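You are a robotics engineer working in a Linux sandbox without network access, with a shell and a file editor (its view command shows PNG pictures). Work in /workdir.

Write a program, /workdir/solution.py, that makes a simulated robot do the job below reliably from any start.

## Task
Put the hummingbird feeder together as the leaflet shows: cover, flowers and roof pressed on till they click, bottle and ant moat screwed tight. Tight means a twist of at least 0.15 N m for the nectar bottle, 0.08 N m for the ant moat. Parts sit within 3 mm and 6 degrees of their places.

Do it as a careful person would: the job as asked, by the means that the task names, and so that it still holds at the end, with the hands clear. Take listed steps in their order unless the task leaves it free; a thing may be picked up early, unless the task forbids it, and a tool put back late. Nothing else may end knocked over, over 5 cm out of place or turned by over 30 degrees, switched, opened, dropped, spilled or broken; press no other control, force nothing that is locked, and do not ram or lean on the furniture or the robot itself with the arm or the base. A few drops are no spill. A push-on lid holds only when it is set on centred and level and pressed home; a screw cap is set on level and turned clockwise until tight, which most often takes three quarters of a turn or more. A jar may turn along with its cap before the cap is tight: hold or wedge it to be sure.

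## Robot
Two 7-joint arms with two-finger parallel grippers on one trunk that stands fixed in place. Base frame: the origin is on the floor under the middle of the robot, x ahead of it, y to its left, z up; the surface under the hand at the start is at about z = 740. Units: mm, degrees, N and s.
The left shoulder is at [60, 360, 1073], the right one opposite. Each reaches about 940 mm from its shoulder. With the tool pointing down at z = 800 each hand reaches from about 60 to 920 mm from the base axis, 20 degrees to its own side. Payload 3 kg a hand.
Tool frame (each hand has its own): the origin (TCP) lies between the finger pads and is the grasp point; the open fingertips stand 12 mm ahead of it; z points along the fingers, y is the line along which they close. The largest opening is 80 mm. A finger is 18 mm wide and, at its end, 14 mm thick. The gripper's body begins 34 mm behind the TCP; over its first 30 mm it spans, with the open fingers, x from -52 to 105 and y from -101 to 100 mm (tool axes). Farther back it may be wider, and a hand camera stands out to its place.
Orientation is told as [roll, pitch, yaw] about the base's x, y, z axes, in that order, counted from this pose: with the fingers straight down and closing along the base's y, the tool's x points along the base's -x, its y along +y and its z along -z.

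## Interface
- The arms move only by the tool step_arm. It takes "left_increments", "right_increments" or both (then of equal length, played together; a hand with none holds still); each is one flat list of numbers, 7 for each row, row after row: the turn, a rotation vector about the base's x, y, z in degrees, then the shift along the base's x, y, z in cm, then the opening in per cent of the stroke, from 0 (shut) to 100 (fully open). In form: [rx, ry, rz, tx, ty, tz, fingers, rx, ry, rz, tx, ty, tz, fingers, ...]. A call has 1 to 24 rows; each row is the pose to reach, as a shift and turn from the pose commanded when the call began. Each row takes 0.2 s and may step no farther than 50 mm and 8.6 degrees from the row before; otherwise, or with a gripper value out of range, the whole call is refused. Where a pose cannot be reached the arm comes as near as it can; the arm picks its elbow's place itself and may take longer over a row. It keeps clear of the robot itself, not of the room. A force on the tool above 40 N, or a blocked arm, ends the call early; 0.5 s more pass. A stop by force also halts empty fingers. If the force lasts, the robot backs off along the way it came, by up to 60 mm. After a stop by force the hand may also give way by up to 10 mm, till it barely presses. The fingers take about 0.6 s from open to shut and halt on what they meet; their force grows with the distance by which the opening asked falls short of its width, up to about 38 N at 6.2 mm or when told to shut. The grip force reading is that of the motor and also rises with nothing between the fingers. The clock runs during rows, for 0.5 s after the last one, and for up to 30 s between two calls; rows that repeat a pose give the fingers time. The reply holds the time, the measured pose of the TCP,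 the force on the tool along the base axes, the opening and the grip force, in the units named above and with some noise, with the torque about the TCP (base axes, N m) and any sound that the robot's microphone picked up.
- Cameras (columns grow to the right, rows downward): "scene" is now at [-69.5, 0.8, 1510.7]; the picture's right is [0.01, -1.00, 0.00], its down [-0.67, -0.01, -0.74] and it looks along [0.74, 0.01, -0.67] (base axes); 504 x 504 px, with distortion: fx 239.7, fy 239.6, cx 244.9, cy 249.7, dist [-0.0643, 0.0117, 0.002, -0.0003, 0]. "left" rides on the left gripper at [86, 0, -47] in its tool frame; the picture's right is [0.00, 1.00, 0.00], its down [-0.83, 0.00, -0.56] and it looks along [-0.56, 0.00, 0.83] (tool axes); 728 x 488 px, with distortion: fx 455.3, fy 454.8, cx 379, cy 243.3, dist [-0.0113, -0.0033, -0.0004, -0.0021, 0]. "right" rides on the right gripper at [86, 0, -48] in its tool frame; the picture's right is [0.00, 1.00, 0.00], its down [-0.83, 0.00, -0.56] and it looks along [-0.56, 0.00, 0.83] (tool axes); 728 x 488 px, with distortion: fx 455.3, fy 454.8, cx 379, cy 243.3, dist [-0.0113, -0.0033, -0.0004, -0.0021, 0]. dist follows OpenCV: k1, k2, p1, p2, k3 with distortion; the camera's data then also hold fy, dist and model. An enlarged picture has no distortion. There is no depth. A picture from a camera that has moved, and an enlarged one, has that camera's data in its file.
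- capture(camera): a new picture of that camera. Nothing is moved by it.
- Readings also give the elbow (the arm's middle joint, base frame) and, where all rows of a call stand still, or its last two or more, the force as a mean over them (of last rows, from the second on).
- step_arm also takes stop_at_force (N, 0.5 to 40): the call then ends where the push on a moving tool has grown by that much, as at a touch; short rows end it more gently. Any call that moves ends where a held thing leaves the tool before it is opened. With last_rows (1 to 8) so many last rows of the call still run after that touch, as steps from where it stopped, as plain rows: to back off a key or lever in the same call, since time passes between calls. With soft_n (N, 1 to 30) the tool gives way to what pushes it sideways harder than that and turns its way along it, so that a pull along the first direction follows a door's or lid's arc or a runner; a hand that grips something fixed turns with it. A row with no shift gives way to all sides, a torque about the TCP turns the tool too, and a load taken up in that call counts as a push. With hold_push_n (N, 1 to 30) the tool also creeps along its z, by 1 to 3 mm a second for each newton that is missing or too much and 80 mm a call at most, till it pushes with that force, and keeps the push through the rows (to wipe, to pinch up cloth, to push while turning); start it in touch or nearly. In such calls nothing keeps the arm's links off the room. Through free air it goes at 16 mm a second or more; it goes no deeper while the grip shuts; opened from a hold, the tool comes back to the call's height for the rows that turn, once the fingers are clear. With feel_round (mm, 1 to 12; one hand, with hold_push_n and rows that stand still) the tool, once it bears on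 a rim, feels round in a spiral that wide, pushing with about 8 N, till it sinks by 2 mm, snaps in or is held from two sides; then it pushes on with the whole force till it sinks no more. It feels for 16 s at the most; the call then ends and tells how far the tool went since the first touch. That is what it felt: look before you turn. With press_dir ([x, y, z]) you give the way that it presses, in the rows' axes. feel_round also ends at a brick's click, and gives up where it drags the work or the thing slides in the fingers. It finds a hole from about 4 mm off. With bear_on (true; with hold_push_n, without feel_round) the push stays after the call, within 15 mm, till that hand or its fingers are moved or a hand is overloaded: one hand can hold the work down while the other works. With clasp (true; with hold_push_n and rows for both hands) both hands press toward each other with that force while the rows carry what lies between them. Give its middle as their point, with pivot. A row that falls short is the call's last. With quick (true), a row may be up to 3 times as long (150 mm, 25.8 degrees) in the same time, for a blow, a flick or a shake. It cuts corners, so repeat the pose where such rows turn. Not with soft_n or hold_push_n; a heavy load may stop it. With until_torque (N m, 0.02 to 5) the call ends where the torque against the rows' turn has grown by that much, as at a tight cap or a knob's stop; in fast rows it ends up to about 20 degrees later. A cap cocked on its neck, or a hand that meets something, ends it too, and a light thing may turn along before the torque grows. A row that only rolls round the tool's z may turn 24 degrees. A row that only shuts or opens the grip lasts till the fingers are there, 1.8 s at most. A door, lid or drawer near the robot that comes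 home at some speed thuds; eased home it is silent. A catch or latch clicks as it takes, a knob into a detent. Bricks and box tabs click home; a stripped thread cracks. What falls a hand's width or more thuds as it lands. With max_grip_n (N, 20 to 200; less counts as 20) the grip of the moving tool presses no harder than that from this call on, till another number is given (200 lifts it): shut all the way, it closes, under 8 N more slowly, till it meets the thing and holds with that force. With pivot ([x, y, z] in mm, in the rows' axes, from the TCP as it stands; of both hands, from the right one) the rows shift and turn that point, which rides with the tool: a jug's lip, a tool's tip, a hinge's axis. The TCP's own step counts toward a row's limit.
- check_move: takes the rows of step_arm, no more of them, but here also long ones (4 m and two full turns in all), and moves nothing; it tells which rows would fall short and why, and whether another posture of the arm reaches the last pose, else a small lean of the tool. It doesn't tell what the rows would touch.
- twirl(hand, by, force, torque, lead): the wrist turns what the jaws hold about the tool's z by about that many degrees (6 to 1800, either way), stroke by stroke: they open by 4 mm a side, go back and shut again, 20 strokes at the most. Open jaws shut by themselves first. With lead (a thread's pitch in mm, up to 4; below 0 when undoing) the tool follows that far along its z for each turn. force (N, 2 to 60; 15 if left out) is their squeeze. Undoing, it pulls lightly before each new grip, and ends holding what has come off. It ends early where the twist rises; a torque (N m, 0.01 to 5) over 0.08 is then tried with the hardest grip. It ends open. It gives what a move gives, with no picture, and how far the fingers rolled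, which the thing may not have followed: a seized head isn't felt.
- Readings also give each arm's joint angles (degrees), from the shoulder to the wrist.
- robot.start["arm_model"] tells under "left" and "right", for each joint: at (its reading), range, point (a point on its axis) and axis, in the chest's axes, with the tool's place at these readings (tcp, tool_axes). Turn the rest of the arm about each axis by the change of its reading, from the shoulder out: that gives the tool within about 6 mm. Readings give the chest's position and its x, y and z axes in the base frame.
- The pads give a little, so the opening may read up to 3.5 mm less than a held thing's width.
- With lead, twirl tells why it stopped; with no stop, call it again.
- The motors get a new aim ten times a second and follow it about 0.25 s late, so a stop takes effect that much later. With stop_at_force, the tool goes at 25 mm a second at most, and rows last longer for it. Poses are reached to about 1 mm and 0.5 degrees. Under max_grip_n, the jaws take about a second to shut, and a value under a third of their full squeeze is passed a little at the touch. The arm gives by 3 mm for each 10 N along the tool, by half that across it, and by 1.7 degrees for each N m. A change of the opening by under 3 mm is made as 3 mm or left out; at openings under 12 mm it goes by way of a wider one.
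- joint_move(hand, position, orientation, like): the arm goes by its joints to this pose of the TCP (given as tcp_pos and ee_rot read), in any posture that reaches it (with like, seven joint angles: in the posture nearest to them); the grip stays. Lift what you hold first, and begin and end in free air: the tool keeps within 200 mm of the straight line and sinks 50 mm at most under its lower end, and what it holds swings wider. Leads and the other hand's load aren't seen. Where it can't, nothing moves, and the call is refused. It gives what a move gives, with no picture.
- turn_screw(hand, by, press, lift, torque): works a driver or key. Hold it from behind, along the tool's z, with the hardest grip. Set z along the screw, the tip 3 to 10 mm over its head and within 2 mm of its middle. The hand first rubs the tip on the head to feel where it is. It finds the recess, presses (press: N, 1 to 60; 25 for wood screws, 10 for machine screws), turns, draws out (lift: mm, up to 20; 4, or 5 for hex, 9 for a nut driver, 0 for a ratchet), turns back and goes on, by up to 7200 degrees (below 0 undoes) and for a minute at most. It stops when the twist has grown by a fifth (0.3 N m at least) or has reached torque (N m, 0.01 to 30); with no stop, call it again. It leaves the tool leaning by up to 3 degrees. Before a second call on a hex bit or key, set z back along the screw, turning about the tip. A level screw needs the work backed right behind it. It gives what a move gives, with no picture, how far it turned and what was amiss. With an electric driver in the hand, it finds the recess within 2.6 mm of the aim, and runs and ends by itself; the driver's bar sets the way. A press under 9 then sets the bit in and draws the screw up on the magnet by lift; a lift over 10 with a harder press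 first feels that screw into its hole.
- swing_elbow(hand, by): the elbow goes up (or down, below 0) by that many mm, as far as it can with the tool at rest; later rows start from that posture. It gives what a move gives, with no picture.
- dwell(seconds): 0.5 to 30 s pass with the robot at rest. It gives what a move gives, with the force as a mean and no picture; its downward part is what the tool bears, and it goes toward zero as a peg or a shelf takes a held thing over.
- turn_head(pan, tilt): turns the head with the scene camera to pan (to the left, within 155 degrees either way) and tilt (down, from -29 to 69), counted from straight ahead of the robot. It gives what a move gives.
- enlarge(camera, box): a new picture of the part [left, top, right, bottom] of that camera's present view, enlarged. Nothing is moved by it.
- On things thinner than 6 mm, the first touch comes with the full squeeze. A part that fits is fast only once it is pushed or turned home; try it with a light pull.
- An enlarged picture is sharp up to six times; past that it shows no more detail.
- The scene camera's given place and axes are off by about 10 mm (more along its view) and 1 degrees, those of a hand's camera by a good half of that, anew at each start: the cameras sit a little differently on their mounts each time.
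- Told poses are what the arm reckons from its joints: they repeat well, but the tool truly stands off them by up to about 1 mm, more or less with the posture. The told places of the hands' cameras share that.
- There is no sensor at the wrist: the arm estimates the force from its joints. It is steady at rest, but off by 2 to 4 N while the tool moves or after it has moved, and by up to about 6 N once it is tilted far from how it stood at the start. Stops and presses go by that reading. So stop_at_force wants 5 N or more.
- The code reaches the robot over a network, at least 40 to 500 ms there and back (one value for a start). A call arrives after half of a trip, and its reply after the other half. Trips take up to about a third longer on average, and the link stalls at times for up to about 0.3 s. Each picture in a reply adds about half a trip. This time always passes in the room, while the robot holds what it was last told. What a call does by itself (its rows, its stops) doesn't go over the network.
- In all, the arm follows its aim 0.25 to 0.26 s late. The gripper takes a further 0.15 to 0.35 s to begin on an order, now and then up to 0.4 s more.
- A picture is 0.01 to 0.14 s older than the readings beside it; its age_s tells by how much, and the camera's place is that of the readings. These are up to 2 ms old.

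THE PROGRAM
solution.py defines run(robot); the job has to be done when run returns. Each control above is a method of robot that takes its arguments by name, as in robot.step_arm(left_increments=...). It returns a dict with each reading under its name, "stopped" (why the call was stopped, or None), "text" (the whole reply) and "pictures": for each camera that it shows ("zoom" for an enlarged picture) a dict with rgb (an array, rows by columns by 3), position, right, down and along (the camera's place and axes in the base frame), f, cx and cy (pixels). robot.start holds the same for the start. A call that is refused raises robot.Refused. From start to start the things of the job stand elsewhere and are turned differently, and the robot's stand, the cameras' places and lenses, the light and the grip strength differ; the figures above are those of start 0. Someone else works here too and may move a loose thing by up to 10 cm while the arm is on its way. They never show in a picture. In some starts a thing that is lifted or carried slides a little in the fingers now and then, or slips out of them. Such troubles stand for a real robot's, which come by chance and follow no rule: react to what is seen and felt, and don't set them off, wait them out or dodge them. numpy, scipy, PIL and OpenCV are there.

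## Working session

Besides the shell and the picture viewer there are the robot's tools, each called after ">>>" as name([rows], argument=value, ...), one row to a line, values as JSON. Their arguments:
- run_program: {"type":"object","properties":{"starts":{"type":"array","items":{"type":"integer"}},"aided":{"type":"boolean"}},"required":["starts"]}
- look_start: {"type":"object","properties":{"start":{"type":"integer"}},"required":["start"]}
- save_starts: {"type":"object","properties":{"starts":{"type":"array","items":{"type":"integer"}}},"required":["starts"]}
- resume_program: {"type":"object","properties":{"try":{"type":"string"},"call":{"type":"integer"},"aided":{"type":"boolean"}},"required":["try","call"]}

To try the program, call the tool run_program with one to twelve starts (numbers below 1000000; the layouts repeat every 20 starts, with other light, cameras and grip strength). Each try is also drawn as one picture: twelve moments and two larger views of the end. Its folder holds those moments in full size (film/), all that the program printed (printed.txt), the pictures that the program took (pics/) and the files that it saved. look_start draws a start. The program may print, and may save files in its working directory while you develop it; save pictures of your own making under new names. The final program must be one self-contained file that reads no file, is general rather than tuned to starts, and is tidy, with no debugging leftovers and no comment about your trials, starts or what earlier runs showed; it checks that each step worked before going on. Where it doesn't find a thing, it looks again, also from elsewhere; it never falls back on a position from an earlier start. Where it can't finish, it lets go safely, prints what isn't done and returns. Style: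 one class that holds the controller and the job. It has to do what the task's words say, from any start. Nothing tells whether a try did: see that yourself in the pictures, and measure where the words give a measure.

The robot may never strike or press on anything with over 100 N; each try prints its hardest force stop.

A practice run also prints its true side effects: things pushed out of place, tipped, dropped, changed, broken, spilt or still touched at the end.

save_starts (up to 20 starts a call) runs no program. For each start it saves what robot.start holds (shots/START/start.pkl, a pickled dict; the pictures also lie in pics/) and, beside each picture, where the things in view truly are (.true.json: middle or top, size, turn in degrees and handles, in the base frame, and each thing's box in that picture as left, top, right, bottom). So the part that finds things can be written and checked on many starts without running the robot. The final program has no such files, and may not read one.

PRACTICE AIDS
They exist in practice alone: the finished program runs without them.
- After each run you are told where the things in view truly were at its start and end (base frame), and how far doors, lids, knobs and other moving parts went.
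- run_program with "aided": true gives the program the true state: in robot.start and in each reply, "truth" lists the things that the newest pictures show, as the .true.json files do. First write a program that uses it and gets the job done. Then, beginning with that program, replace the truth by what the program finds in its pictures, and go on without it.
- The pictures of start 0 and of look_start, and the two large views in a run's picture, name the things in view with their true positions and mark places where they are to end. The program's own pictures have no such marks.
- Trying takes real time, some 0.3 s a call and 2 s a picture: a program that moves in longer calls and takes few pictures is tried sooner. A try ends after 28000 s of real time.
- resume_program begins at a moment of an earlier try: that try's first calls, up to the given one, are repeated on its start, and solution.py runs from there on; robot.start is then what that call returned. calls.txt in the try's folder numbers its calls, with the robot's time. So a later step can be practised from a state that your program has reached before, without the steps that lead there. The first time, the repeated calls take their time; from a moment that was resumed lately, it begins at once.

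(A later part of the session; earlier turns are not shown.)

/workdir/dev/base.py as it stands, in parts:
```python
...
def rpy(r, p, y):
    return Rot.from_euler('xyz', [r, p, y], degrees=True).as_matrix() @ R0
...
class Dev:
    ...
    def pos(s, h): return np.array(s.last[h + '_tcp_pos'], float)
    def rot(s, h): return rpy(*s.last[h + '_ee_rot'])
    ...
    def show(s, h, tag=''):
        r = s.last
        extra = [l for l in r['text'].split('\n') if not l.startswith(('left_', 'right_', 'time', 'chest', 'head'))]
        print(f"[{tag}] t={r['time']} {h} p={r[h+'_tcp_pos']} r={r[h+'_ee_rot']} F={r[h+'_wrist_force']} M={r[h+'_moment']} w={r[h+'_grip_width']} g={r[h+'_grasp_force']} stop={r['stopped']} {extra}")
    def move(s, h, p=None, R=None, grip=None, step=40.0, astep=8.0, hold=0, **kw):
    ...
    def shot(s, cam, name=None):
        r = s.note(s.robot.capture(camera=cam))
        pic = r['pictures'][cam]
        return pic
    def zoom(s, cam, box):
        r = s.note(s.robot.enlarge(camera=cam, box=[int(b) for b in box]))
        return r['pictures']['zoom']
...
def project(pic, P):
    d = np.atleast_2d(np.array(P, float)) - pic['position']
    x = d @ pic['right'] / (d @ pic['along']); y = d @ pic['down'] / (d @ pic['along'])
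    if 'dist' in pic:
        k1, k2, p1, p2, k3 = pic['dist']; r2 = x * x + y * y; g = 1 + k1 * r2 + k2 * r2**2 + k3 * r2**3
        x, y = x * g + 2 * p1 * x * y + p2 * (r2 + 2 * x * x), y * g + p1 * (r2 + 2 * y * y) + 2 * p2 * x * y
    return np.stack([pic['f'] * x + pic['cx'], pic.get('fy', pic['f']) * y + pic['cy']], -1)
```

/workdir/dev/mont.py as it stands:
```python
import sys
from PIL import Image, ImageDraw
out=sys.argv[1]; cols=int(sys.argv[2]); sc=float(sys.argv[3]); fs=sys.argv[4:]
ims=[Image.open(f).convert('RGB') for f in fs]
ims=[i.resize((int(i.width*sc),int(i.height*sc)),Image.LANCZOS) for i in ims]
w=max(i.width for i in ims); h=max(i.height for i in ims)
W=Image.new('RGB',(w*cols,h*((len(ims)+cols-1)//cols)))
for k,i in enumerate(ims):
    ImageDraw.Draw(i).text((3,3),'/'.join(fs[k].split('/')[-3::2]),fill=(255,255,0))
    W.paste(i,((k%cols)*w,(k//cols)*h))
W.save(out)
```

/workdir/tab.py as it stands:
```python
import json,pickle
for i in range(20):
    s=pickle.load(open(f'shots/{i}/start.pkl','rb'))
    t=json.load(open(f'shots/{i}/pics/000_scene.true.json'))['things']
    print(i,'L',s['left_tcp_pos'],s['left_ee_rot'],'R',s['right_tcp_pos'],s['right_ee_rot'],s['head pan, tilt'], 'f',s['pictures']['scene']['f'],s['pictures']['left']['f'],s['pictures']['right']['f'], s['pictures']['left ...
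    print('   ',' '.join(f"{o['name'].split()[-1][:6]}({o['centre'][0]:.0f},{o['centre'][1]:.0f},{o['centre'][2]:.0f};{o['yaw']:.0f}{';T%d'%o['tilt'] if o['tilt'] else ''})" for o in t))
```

View /workdir/pics/a.png

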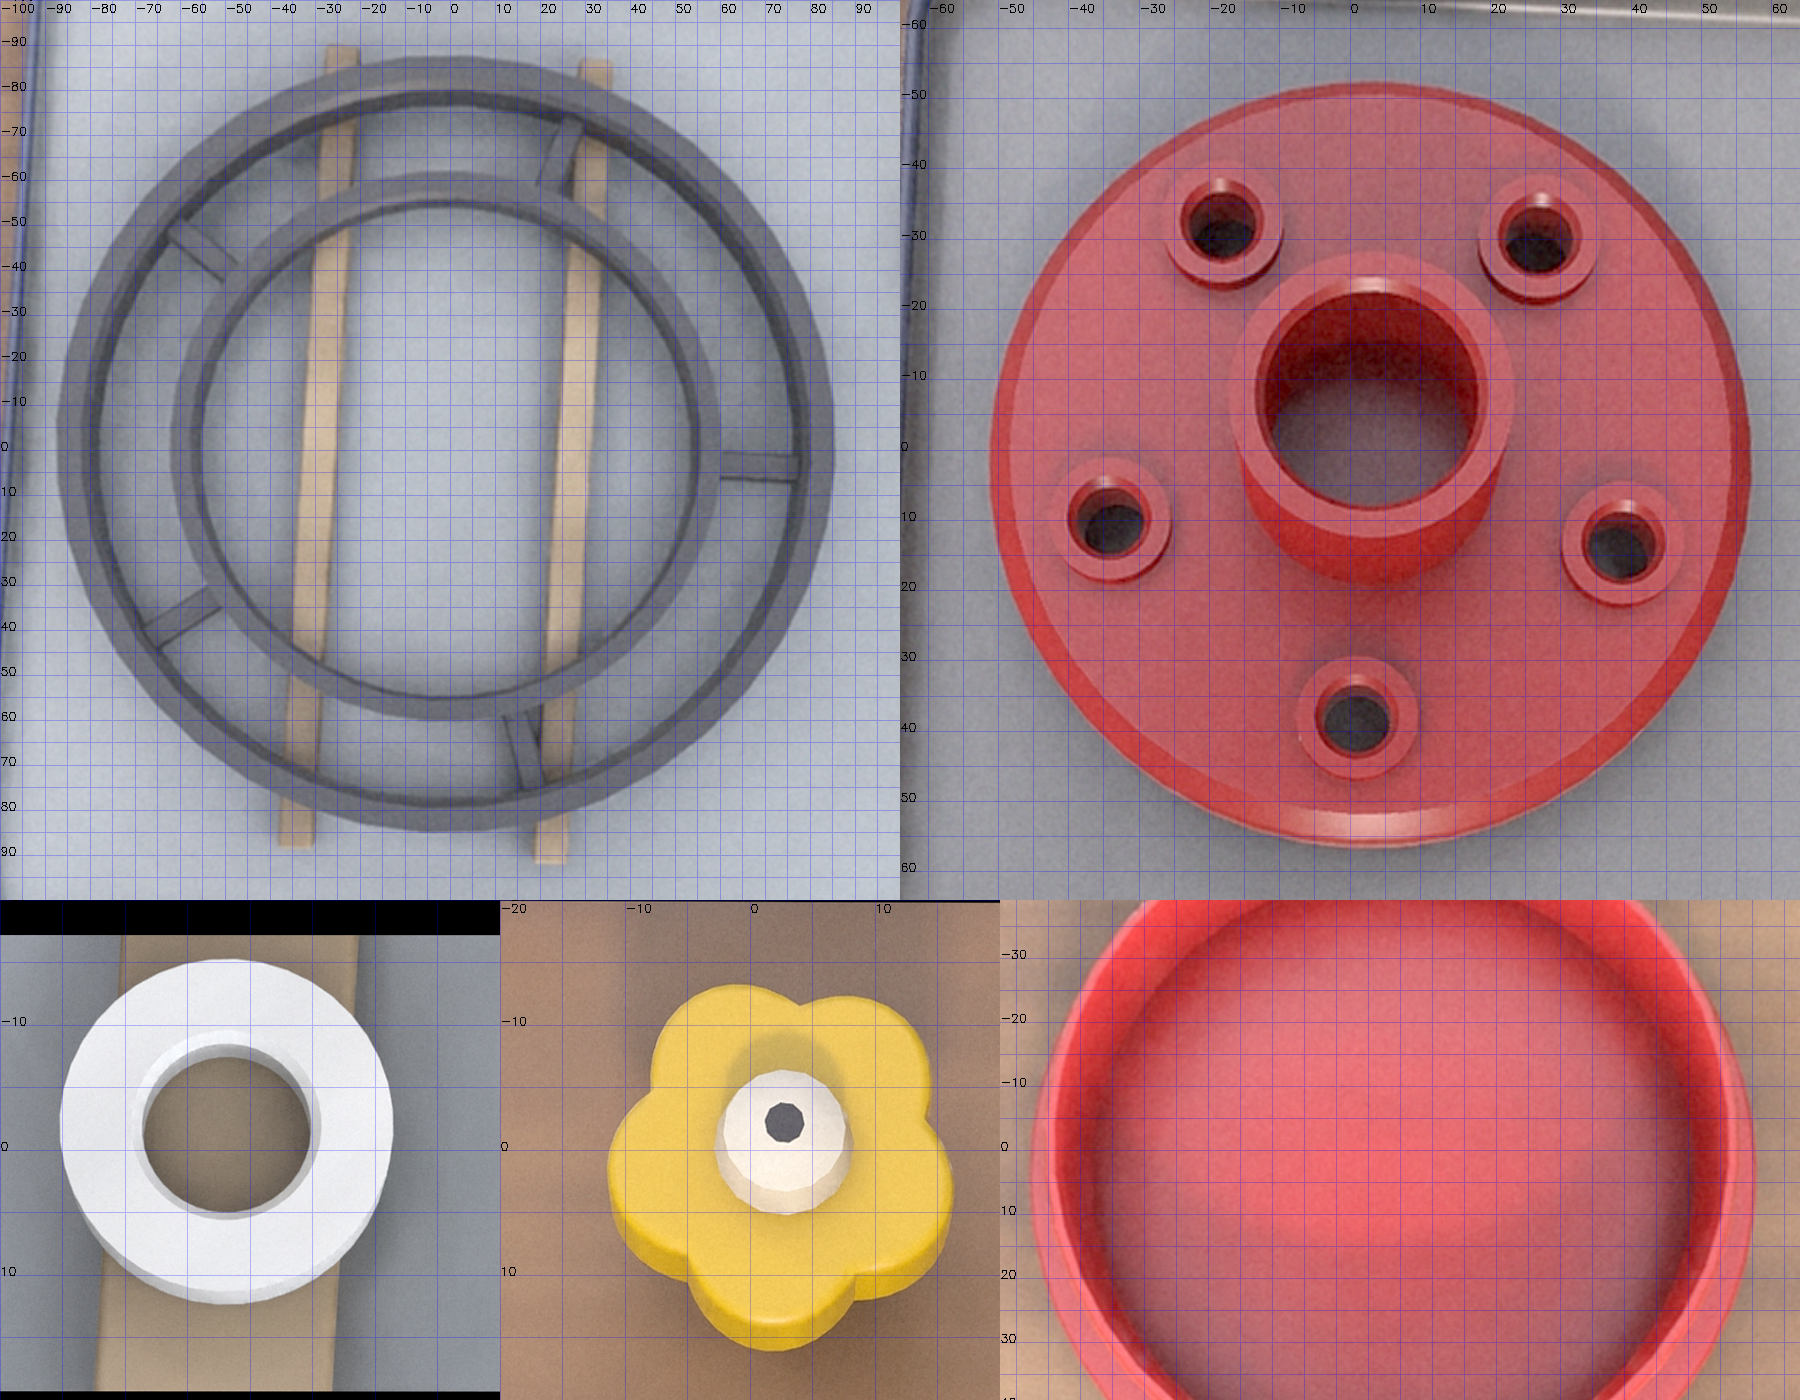

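```bash
cd /workdir
cat > dev/e3.py <<'E'
def run(robot):
    d = Dev(robot)
    T = list(d.tr)
    data = []
    def look(h, o, name, views):
        c = np.array(o['centre']); rad = max(o['size']) * 0.62
        for dist, az, el, pitch in views:
            R = Rot.from_euler('z', az, degrees=True).as_matrix() @ rpy(0, pitch, 0)
            a, e = np.radians([az, el])
            cam = c - dist * np.array([np.cos(a) * np.cos(e), np.sin(a) * np.cos(e), -np.sin(e)])
            d.move(h, cam - R @ np.array([86, 0, -47.0]), R)
            if 'reach' in d.last['text']: d.show(h, name)
            p, R = d.pos(h), d.rot(h)
            pic = dict(position=p + R @ [86, 0, -47.], right=R @ [0, 1., 0], down=R @ [-.8265, 0, -.563], along=R @ [-.563, 0, .8265], f=455.3, cx=379, cy=243.3)
            u = project(pic, c)[0]; r = max(rad / dist * 455 * 1.15, 41)
            z = d.zoom(h, [max(0,u[0]-r*1.49), max(0,u[1]-r), min(728,u[0]+r*1.49), min(488,u[1]+r)])
            data.append(dict(hand=h, name=name, pic=z, truth=o, tcp=p, rot=R, joints=d.last[h+'_joint angles']))
    g = lambda n: [o for o in T if n in o['name']]
    def V(r): return [(r, 0, 70, 0), (r, 70, 60, 0), (r, 35, 45, 0), (r, -70, 65, 0), (r*1.25, -20, 32, -20), (r, 0, 88, 22)]
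    d.move('right', [450, -400, 1050])
    look('left', g('basin')[0], 'basin', V(230))
    look('left', g('ring')[0], 'ring', V(280))
    look('left', g('washer')[0], 'washer', V(190))
    look('left', g('roof')[0], 'roof', V(220))
    d.move('left', [500, 450, 1050], rpy(0,0,0))
    look('right', g('cover')[0], 'cover', V(280))
    look('right', g('bottle')[0], 'bottle', V(280))
    look('right', g('moat')[0], 'moat', V(280))
    d.move('right', [450, -100, 1000], rpy(0,0,0))
    look('right', g('flower')[2], 'flower', V(170))
    look('right', g('flower')[0], 'flowerH', V(220)[:3])
    d.move('right', [450, -100, 1000], rpy(0,0,0))
    for w in (100, 60, 35, 0):
        d.move('right', grip=w, hold=4)
        z = d.shot('right')
        data.append(dict(hand='right', name='fingers', pic=z, tcp=d.pos('right'), rot=d.rot('right'), w=d.last['right_grip_width']))
    pickle.dump(data, open('data.pkl', 'wb'))
E
cat dev/base.py dev/e3.py > solution.py
```

```text
(no output)
```

>>> run_program(starts=[17], aided=true)

```text
start 17: the program ran to its end; ended at 146 s after 114 calls; force stops 0; side effects: none; picture: runs/006_start17/film.png
truly, at the start (base frame, mm): feeder basin middle [581.0, 138.0, 757.0], turned -156.0 degrees; perch ring middle [611.0, 507.0, 757.0], turned -98.0 degrees; neck washer middle [521.0, 373.0, 754.0], turned -98.0 degrees; feeder cover middle [663.0, -51.0, 762.0], turned -90.0 degrees; feeder flower middle [536.0, -14.0, 759.0], turned -90.0 degrees; feeder flower middle [524.0, -92.0, 756.0], turned -13.0 degrees; feeder flower middle [379.0, -22.0, 752.0], turned 154.0 degrees; feeder flower middle [523.0, -193.0, 756.0], turned 13.0 degrees; feeder flower middle [535.0, -238.0, 759.0], turned 2.0 degrees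; nectar bottle middle [677.0, -161.0, 808.0], turned -90.0 degrees; copper roof middle [645.0, 356.0, 769.0], turned -98.0 degrees; ant moat middle [617.0, -231.0, 775.0], turned -90.0 degrees; flower tray middle [617.0, -126.0, 751.0], turned -90.0 degrees; perch tray middle [604.0, 462.0, 748.0], turned -98.0 degrees
truly, at the end (base frame, mm): feeder basin middle [581.0, 138.0, 757.0], turned -156.0 degrees; perch ring middle [611.0, 507.0, 757.0], turned -98.0 degrees; neck washer middle [521.0, 373.0, 754.0], turned -98.0 degrees; feeder cover middle [663.0, -51.0, 762.0], turned -90.0 degrees; feeder flower middle [536.0, -14.0, 759.0], turned -90.0 degrees; feeder flower middle [524.0, -92.0, 756.0], turned -13.0 degrees; feeder flower middle [379.0, -22.0, 752.0], turned 154.0 degrees; feeder flower middle [523.0, -193.0, 756.0], turned 13.0 degrees; feeder flower middle [535.0, -238.0, 759.0], turned 2.0 degrees; nectar bottle middle [677.0, -161.0, 808.0], turned -90.0 degrees; copper roof middle [645.0, 356.0, 769.0], turned -98.0 degrees; ant moat middle [617.0, -231.0, 775.0], turned -90.0 degrees; flower tray middle [617.0, -126.0, 751.0], turned -90.0 degrees; perch tray middle [604.0, 462.0, 748.0], turned -98.0 degrees
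```

```bash
cd /workdir; ls runs; cd runs/006_start17; python3 ../../dev/mont.py ../../pics/a.png 2 1 $(ls pics/*right.png | tail -4)
```

```text
002_start0
003_start0
004_start0
005_start3
006_start17
```

View /workdir/pics/a.png

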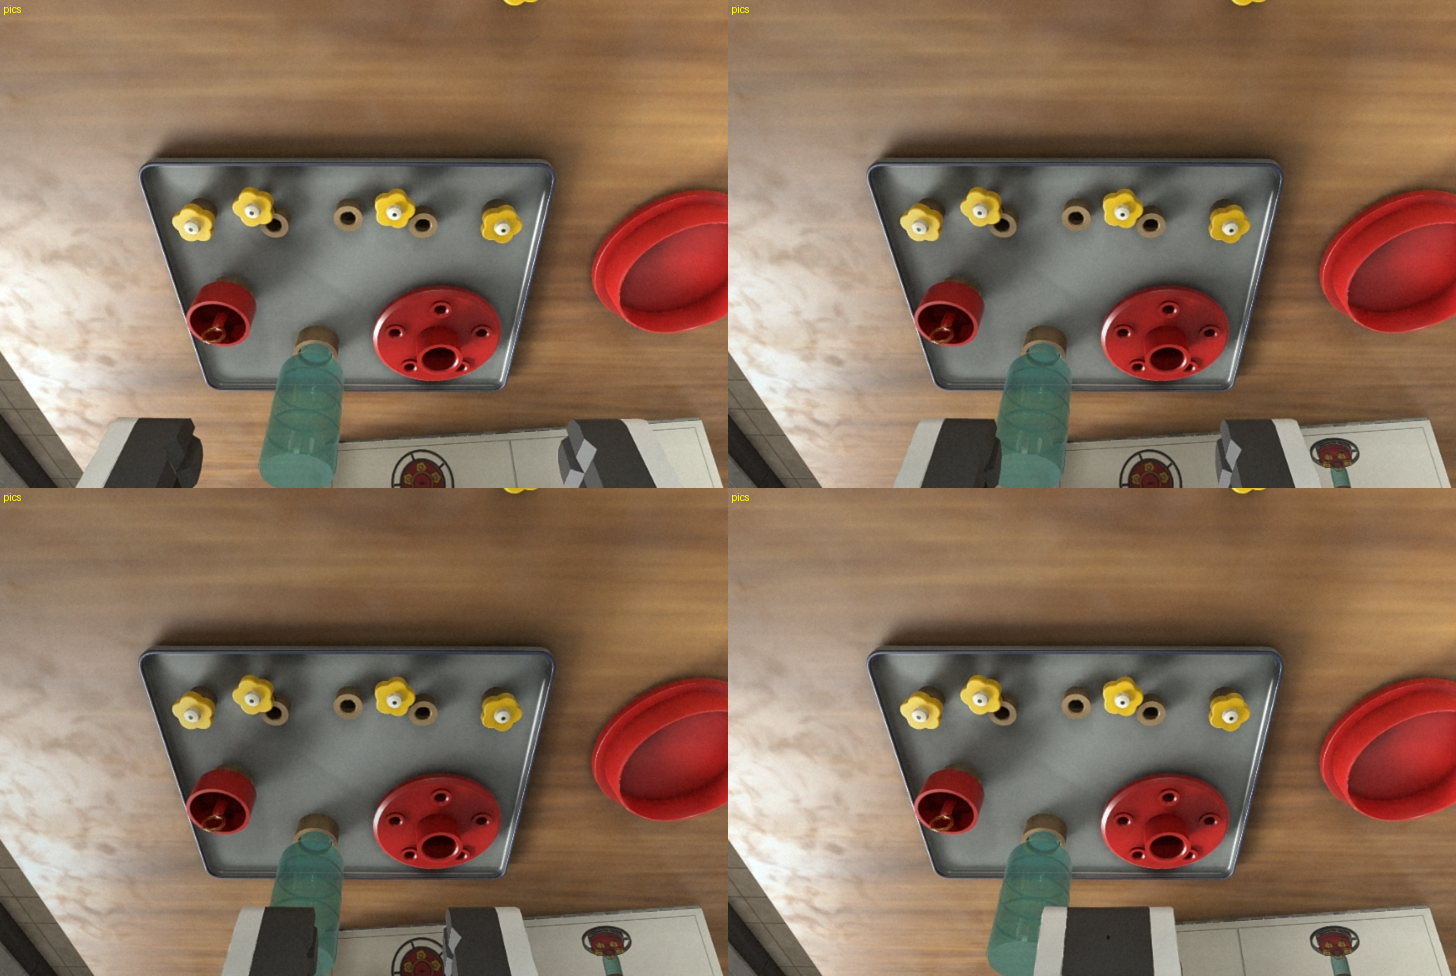

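```bash
cd /workdir; cat > dev/meas.py <<'E'
"""offline: joint fit of camera offset, object poses and circle sizes"""
import sys; sys.path.insert(0,'/workdir/dev')
import numpy as np, cv2, pickle
from scipy.spatial.transform import Rotation as Rot
from scipy.optimize import least_squares
from scipy import ndimage as ndi
PROF = dict(
 basin=[[(0,0),(64,0),(64,8),(55.5,8),(55.5,34),(53.5,34),(53.5,3),(0,3)]],
 ring=[[(80,0),(88,0),(88,11),(82,11),(80,9)],[(56.5,0),(63,0),(63,8),(58,8),(56.5,6.5)]],
 cover=[[(0,0),(52.5,0),(52.5,8),(57.5,8),(57.5,13),(53.5,16),(19.5,16),(19.5,36),(16,36),(14.5,34.5),(14.5,16),(0,16)]],
 washer=[[(6.8,0),(13.4,0),(13.4,5),(7.6,5),(6.8,4.2)]],
 roof=[[(0,0),(32,0),(32,12),(12.7,21),(12.7,34),(2.8,34),(2.8,45),(1.8,46),(0,46)]],
 moat=[[(0,0),(12,0),(12,16),(25,16),(25,41),(22,41),(22,20),(4,20),(4,45),(0,45)]],
 bottle=[[(0,0),(13,0),(13,22),(27,42),(27,126),(25,128),(0,128)]],
 flower=[[(0,0),(3.4,0),(4.4,1),(4.4,9),(8,9),(9,11),(12,11),(12,19),(5.6,19),(5,22),(1.6,24),(0,24)]])
def raster(polys):
    m=np.zeros((4*140,4*100),np.uint8)
    for p in polys:
        q=np.array(p,float); q[:,0]=np.where(q[:,0]==0,-2,q[:,0])
        cv2.fillPoly(m,[np.round((q+[0,2])*4*16).astype(np.int32)],1,shift=4)
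    return cv2.erode(m,np.ones((3,3),np.uint8))
def visible(m,P,eye):
    d=eye-P; d/=np.linalg.norm(d,axis=1)[:,None]
    Q=P[:,None]+d[:,None]*np.r_[0.6,np.arange(1,170,1.)][None,:,None]
    r=np.clip(np.hypot(Q[...,0],Q[...,1])*4+.5,0,399).astype(int); z=np.clip((Q[...,2]+2)*4+.5,0,559).astype(int)
    return ~m[z,r].any(1)
def cam(pic,dl):
    A=np.array([pic['right'],pic['down'],pic['along']])
    return pic['position']+A.T@dl[:3], Rot.from_rotvec(dl[3:6],degrees=True).as_matrix()@A
def proj(pic,dl,P):
    e,A=cam(pic,dl); q=(P-e)@A.T
    f=pic['f']*(1+(dl[6] if len(dl)>6 else 0)/100)
    return q[:,:2]/q[:,2:]*f+[pic['cx'],pic['cy']], f/q[:,2]
def pts(par,ids,ang):
    c=par[ids]
    return np.c_[c[:,0]*np.cos(ang),c[:,0]*np.sin(ang),c[:,1]]
def match(im,u,n,s,w):
    k=np.linspace(-1,1,41)
    t=np.c_[-n[:,1],n[:,0]]
    acc=0
    for o in (-.4,0,.4):
        X=(u[:,None]+n[:,None]*(k[None,:,None]*(w*s)[:,None,None])+t[:,None]*o*s[:,None,None]).astype(np.float32)
        acc=acc+cv2.remap(im,X[...,0],X[...,1],cv2.INTER_LINEAR,borderMode=cv2.BORDER_REPLICATE)
    g=np.linalg.norm(acc[:,2:]-acc[:,:-2],axis=2)/3/(0.1*w)
    pk=(g[:,1:-1]>=g[:,2:])&(g[:,1:-1]>g[:,:-2])
    sc=np.where(pk,g[:,1:-1],0)*np.exp(-k[2:-2]**2*1.0)
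    j=sc.argmax(1); i=np.arange(len(u))
    a,b,c=g[i,j],g[i,j+1],g[i,j+2]
    off=(k[j+2]+0.05*np.clip(0.5*(a-c)/(a-2*b+c-1e-9),-1,1))*w*s
    return u+n*off[:,None], np.where(pk[i,j],b,0)
def overlay(d,dl,t,par,m):
    im=np.ascontiguousarray(d['pic']['rgb']).copy()
    e,_=cam(d['pic'],dl)
    for i,(r,z) in enumerate(par):
        if r==0: continue
        ang=np.linspace(0,2*np.pi,60,endpoint=False); P=pts(par,np.full(60,i),ang)
        P=P[visible(m,P,e-t)]
        if len(P):
            for x,y in proj(d['pic'],dl,P+t)[0]: cv2.circle(im,(int(round(x*8)),int(round(y*8))),9,(0,255,0),-1,cv2.LINE_AA,3)
    return im
def solve(D,names,dl,fixcam=False,sched=(6,4,3,2,1.5,1.0,0.8,0.7,0.7),shape_from=4,T=None,sig=0.3):
    par={n:np.array(sum(PROF[n],[]),float) for n in names}; par0={n:par[n].copy() for n in names}
    M={n:raster(PROF[n]) for n in names}
    if T is None: T={n:np.array([*[d for d in D if d['name']==n][0]['truth']['centre'][:2],[d for d in D if d['name']==n][0]['truth']['foot_top_z'][0]],float) for n in names}
    D=[d for d in D if d['name'] in names]
    for d in D: d['im']=cv2.GaussianBlur(np.sqrt(d['pic']['rgb'].astype(np.float32)/255),(0,0),1.2); d.setdefault('dv',np.zeros(3))
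    for it,w in enumerate(sched):
        C=[]
        for d in D:
            n=d['name']; e,_=cam(d['pic'],dl)
            ids=np.concatenate([np.full(int(np.clip(r*3,16,120)),i) for i,(r,z) in enumerate(par0[n]) if r>0 and not (n=='flower' and r==12)])
            ang=np.concatenate([np.linspace(0,2*np.pi,(ids==i).sum(),endpoint=False) for i in np.unique(ids)])
            ok=visible(M[n],pts(par0[n],ids,ang),e-T[n]); ids,ang=ids[ok],ang[ok]
            u,s=proj(d['pic'],dl,pts(par[n],ids,ang)+T[n]+d['dv']); u2,_=proj(d['pic'],dl,pts(par[n],ids,ang+.01)+T[n]+d['dv'])
            t=u2-u; t/=np.linalg.norm(t,axis=1)[:,None]; nn=np.c_[t[:,1],-t[:,0]]
            H,W=d['im'].shape[:2]
            q,g=match(d['im'],u,nn,s,w*(0.5 if n in('flower','washer') and it>1 else 1))
            ok=(g>0.02)&(u[:,0]>8)&(u[:,0]<W-8)&(u[:,1]>8)&(u[:,1]<H-8)
            C.append((d,ids[ok],ang[ok],q[ok],nn[ok],np.sqrt(np.minimum(g[ok]/0.1,1))))
        free=it>=shape_from
        x0=np.concatenate([dl]+[T[n] for n in names]+([par[n].ravel() for n in names]+[d['dv'] for d in D] if free else []))
        def unpack(x):
            k=len(dl); TT={}; PP=dict(par)
            for n in names: TT[n]=x[k:k+3]; k+=3
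            dv=[d['dv'] for d in D]
            if free:
                for n in names: PP[n]=x[k:k+par[n].size].reshape(-1,2); k+=par[n].size
                dv=x[k:].reshape(-1,3)
            return x[:len(dl)],TT,PP,dv
        def res(x,raw=False):
            c,TT,PP,dv=unpack(x); out=[]
            for j,(d,ids,ang,q,nn,wt) in enumerate(C):
                u,s=proj(d['pic'],c,pts(PP[d['name']],ids,ang)+TT[d['name']]+dv[j])
                r=((u-q)*nn).sum(1)/s
                if raw: out.append(r); continue
                k=w/4
                out.append(np.sign(r)*np.sqrt(np.log1p((r/k)**2))*k*wt/0.3)
            if raw: return out
            out.append((c-dl)*1000 if fixcam else c/np.array([5,5,5,1,1,1,0.3])[:len(c)])
            if free:
                out+= [(PP[n]-par0[n]).ravel()/0.7 for n in names]; out.append(np.ravel(dv)/sig)
            return np.concatenate(out)
        x=least_squares(res,x0,max_nfev=6).x
        dl,T,par,dv=unpack(x)
        for d,v in zip(D,dv): d['dv']=v
    rr=res(x,True)
    print('cam',dl.round(2))
    for n in names:
        tr=[d for d in D if d['name']==n][0]['truth']
        print(n,'pos',T[n].round(2),'truth',tr['centre'][:2],tr['foot_top_z'][0])
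        cnt=sum(np.bincount(c[1],minlength=len(par[n])) for c in C if c[0]['name']==n)
        print('   ',[(tuple(par0[n][i].tolist()),tuple(par[n][i].round(2).tolist()),int(cnt[i])) for i in range(len(cnt)) if cnt[i]>10])
        print('    dv',[d['dv'].round(1).tolist() for d in D if d['name']==n], 'mad',[round(float(np.median(abs(r))),2) for r,d in zip(rr,D) if d['name']==n])
    return dl,T,par,M
if __name__=='__main__':
    D=pickle.load(open('/workdir/runs/006_start17/data.pkl','rb'))
    ims=[]
    for names in (['basin','ring','washer','roof'],['cover','moat','bottle']):
        dl,T,par,M=solve(D,names,np.zeros(6))
        np.save('/workdir/dev/cam17_%s.npy'%names[0],dl)
        for n in names:
            ds=[d for d in D if d['name']==n]
            ims+=[cv2.resize(overlay(d,dl,T[n]+d['dv'],par[n],M[n]),(600,400),interpolation=cv2.INTER_AREA) for d in (ds[0],ds[4])]
    ims+=[ims[0]*0]
    cv2.imwrite('/workdir/pics/a.png',np.vstack([np.hstack(ims[i:i+3]) for i in range(0,15,3)])[...,::-1])
E
time python3 dev/meas.py
```

```text
cam [ 0.72 -2.9  -0.27  0.86 -0.38 -0.1 ]
basin pos [581.59 138.49 741.27] truth [581.0, 138.0] 740.0
    [((64.0, 0.0), (63.32, -0.6), 187), ((64.0, 8.0), (63.67, 9.11), 445), ((55.5, 8.0), (55.78, 9.88), 216), ((55.5, 34.0), (54.79, 32.75), 720), ((53.5, 34.0), (53.44, 33.06), 719), ((53.5, 3.0), (54.14, 2.81), 403)]
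    dv [[-0.0, 0.0, 0.1], [-0.1, -0.1, 0.4], [0.1, -0.1, 0.1], [0.1, -0.1, -0.4], [0.1, -0.1, -0.3], [-0.1, 0.4, 0.1]] mad [0.08, 0.08, 0.07, 0.09, 0.08, 0.09]
ring pos [610.95 507.17 752.38] truth [611.0, 507.0] 752.0
    [((80.0, 0.0), (80.73, 0.88), 514), ((88.0, 0.0), (87.59, -0.33), 162), ((88.0, 11.0), (87.63, 10.66), 667), ((82.0, 11.0), (82.1, 10.69), 635), ((80.0, 9.0), (80.52, 9.16), 683), ((56.5, 0.0), (56.98, 0.66), 490), ((63.0, 0.0), (62.77, -0.15), 220), ((63.0, 8.0), (62.76, 7.67), 646), ((58.0, 8.0), (58.03, 7.8), 692), ((56.5, 6.5), (56.85, 6.45), 712)]
    dv [[0.1, -0.0, -0.2], [0.3, -0.0, 0.3], [-0.2, -0.1, 0.2], [-0.1, -0.1, -0.0], [-0.2, 0.1, -0.0], [0.0, 0.1, -0.3]] mad [0.06, 0.06, 0.06, 0.06, 0.05, 0.06]
washer pos [521.11 373.61 752.36] truth [521.0, 373.0] 752.0
    [((6.8, 0.0), (6.92, 0.61), 66), ((13.4, 0.0), (13.56, -0.18), 96), ((13.4, 5.0), (13.57, 4.85), 240), ((7.6, 5.0), (7.73, 4.87), 126), ((6.8, 4.2), (6.9, 4.05), 119)]
    dv [[0.2, -0.1, 0.1], [-0.0, 0.2, 0.2], [-0.1, -0.0, -0.0], [-0.0, -0.0, -0.0], [-0.0, 0.1, -0.1], [-0.0, -0.1, -0.1]] mad [0.01, 0.01, 0.01, 0.01, 0.02, 0.01]
roof pos [644.87 355.88 745.86] truth [645.0, 356.0] 746.0
    [((32.0, 0.0), (31.81, 0.26), 212), ((32.0, 12.0), (31.86, 12.31), 549), ((12.7, 21.0), (12.9, 20.27), 95), ((12.7, 34.0), (12.77, 33.66), 222), ((2.8, 34.0), (2.95, 34.67), 55), ((2.8, 45.0), (3.0, 44.69), 95), ((1.8, 46.0), (1.98, 46.14), 96)]
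    dv [[0.3, -0.5, 0.1], [0.1, 0.0, -0.0], [-0.1, -0.0, 0.1], [0.1, -0.0, -0.0], [-0.1, 0.1, -0.0], [-0.3, 0.4, -0.1]] mad [0.04, 0.05, 0.04, 0.04, 0.04, 0.04]
cam [ 0.8  -5.21  0.37  0.38  0.57  0.08]
cover pos [661.89 -50.37 742.71] truth [663.0, -51.0] 744.0
    [((52.5, 0.0), (52.46, -0.92), 62), ((57.5, 8.0), (57.59, 7.03), 238), ((57.5, 13.0), (57.47, 12.16), 691), ((53.5, 16.0), (53.68, 15.38), 686), ((19.5, 16.0), (19.34, 15.19), 143), ((19.5, 36.0), (19.43, 37.18), 341), ((16.0, 36.0), (15.78, 37.34), 287), ((14.5, 34.5), (14.57, 35.94), 249), ((14.5, 16.0), (14.73, 16.18), 114)]
    dv [[0.4, 0.1, 0.1], [0.1, -0.1, 0.0], [0.0, -0.1, 0.0], [-0.1, -0.3, 0.1], [-0.1, 0.5, -0.1], [-0.3, -0.1, -0.1]] mad [0.06, 0.06, 0.06, 0.05, 0.06, 0.04]
moat pos [ 616.3  -230.4   743.23] truth [617.0, -231.0] 744.0
    [((12.0, 0.0), (11.8, 0.61), 19), ((25.0, 16.0), (24.79, 16.81), 179), ((25.0, 41.0), (24.86, 40.74), 450), ((22.0, 41.0), (21.82, 40.36), 396), ((22.0, 20.0), (21.88, 20.21), 196), ((4.0, 20.0), (3.9, 20.33), 39), ((4.0, 45.0), (4.03, 43.95), 96)]
    dv [[-0.4, 0.3, -0.3], [-0.0, 0.0, 0.0], [0.0, -0.2, -0.1], [-0.0, -0.3, 0.1], [0.1, 0.0, 0.1], [0.2, 0.2, 0.2]] mad [0.04, 0.04, 0.04, 0.04, 0.05, 0.04]
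bottle pos [ 676.46 -160.86  743.41] truth [677.0, -161.0] 744.0
    [((13.0, 0.0), (13.64, -0.08), 30), ((13.0, 22.0), (12.92, 22.11), 14), ((27.0, 42.0), (27.63, 41.16), 190), ((27.0, 126.0), (26.99, 126.59), 363), ((25.0, 128.0), (25.89, 128.22), 446)]
    dv [[0.2, -0.1, -0.2], [0.2, 0.2, 0.2], [-0.2, 0.0, -0.1], [0.1, 0.1, 0.2], [-0.1, 0.1, -0.1], [-0.2, -0.2, -0.0]] mad [0.07, 0.07, 0.08, 0.08, 0.07, 0.18]
real	0m27.667s
user	0m41.827s
sys	0m0.744s
```

View /workdir/pics/a.png

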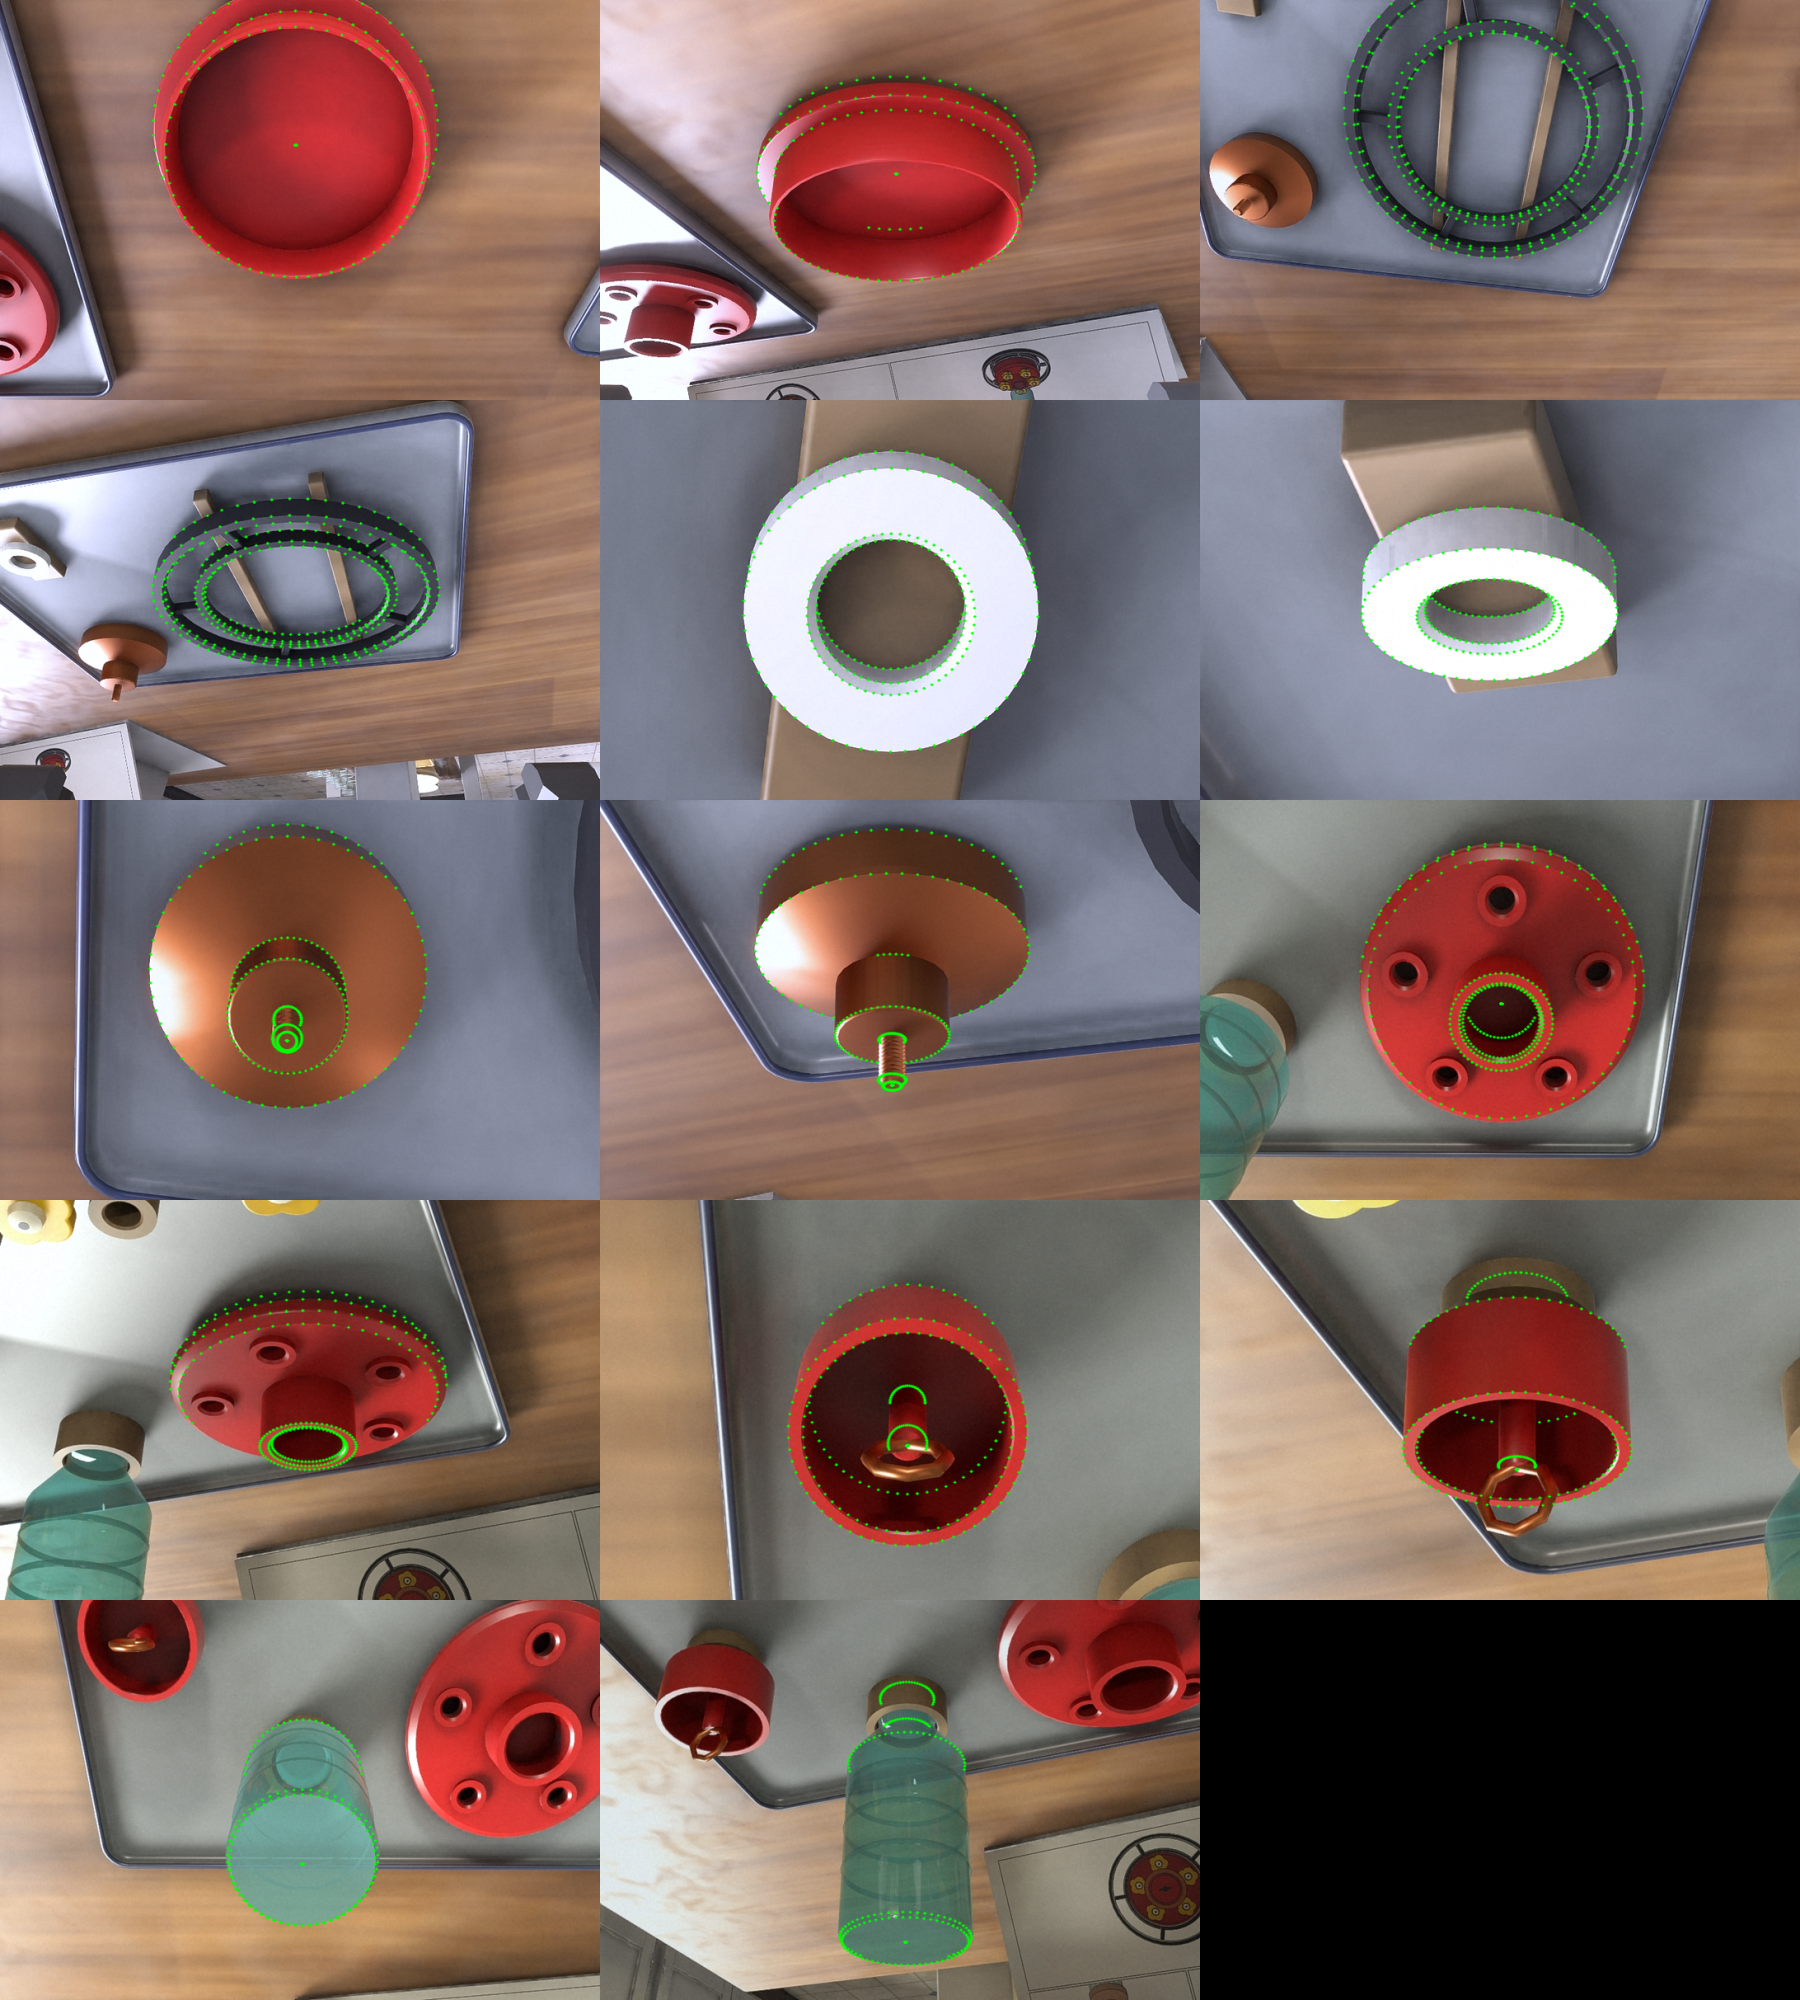

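```bash
cd /workdir
cat > dev/e4.py <<'E'
def tr(d, *names):
    d.shot('scene')
    for o in d.tr:
        if any(n in o['name'] for n in names): print('    ', o['name'], o['centre'], o['yaw'], o['tilt'], o['foot_top_z'])
def run(robot):
    d = Dev(robot)
    B = np.array([581.6, 138.5]); ring = np.array([610.95, 507.17])
    a = np.radians(82); e = np.array([np.cos(a), np.sin(a)])
    d.move('right', [450, -400, 1050])
    g = ring + 85.4 * e
    d.move('left', [*g, 800], rpy(0, 0, -8), grip=14 / .8); d.show('left', 'above')
    d.move('left', [*g, 765], step=5, stop_at_force=8); d.show('left', 'down')
    d.shot('left')
    d.move('left', grip=0); d.show('left', 'shut')
    d.move('left', [*g, 830], step=15); d.show('left', 'lift')
    d.shot('left'); tr(d, 'ring')
    g = B + 84.1 * e
    d.move('left', [*g, 830]); d.show('left', 'over')
    d.move('left', [*g, 792], step=15); d.show('left', 'over')
    d.shot('left'); tr(d, 'ring', 'basin')
    d.move('left', [*g, 760], step=4, stop_at_force=7); d.show('left', 'set')
    d.move('left', grip=13 / .8); d.show('left', 'open')
    d.move('left', [*g, 830], step=15); d.show('left', 'up')
    d.move('left', [560, 300, 950], rpy(0,0,0)); tr(d, 'ring', 'basin')
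    C = np.array([661.9, -50.4])
    d.move('right', [*C, 900], rpy(0,0,0), grip=70)
    d.move('right', [*C, 800]); d.show('right', 'above')
    d.move('right', [*C, 774], step=5, stop_at_force=8); d.show('right', 'down')
    d.move('right', grip=0); d.show('right', 'shut')
    d.move('right', [*C, 850], step=15); d.show('right', 'lift'); d.shot('right'); tr(d, 'cover')
    d.move('right', [*B, 850]); d.move('right', [*B, 812], step=15); d.show('right', 'over'); d.shot('right'); tr(d, 'cover', 'basin')
    d.move('right', [*B, 790], step=2, stop_at_force=6); d.show('right', 'touch')
    d.move('right', hold=9, hold_push_n=28); d.show('right', 'press'); print(d.last['text'])
    d.move('right', grip=70); d.show('right', 'open')
    d.move('right', [*B, 900], step=15); d.shot('right'); tr(d, 'cover', 'basin', 'ring')
E
cat dev/base.py dev/e4.py > solution.py
```

```text
(no output)
```

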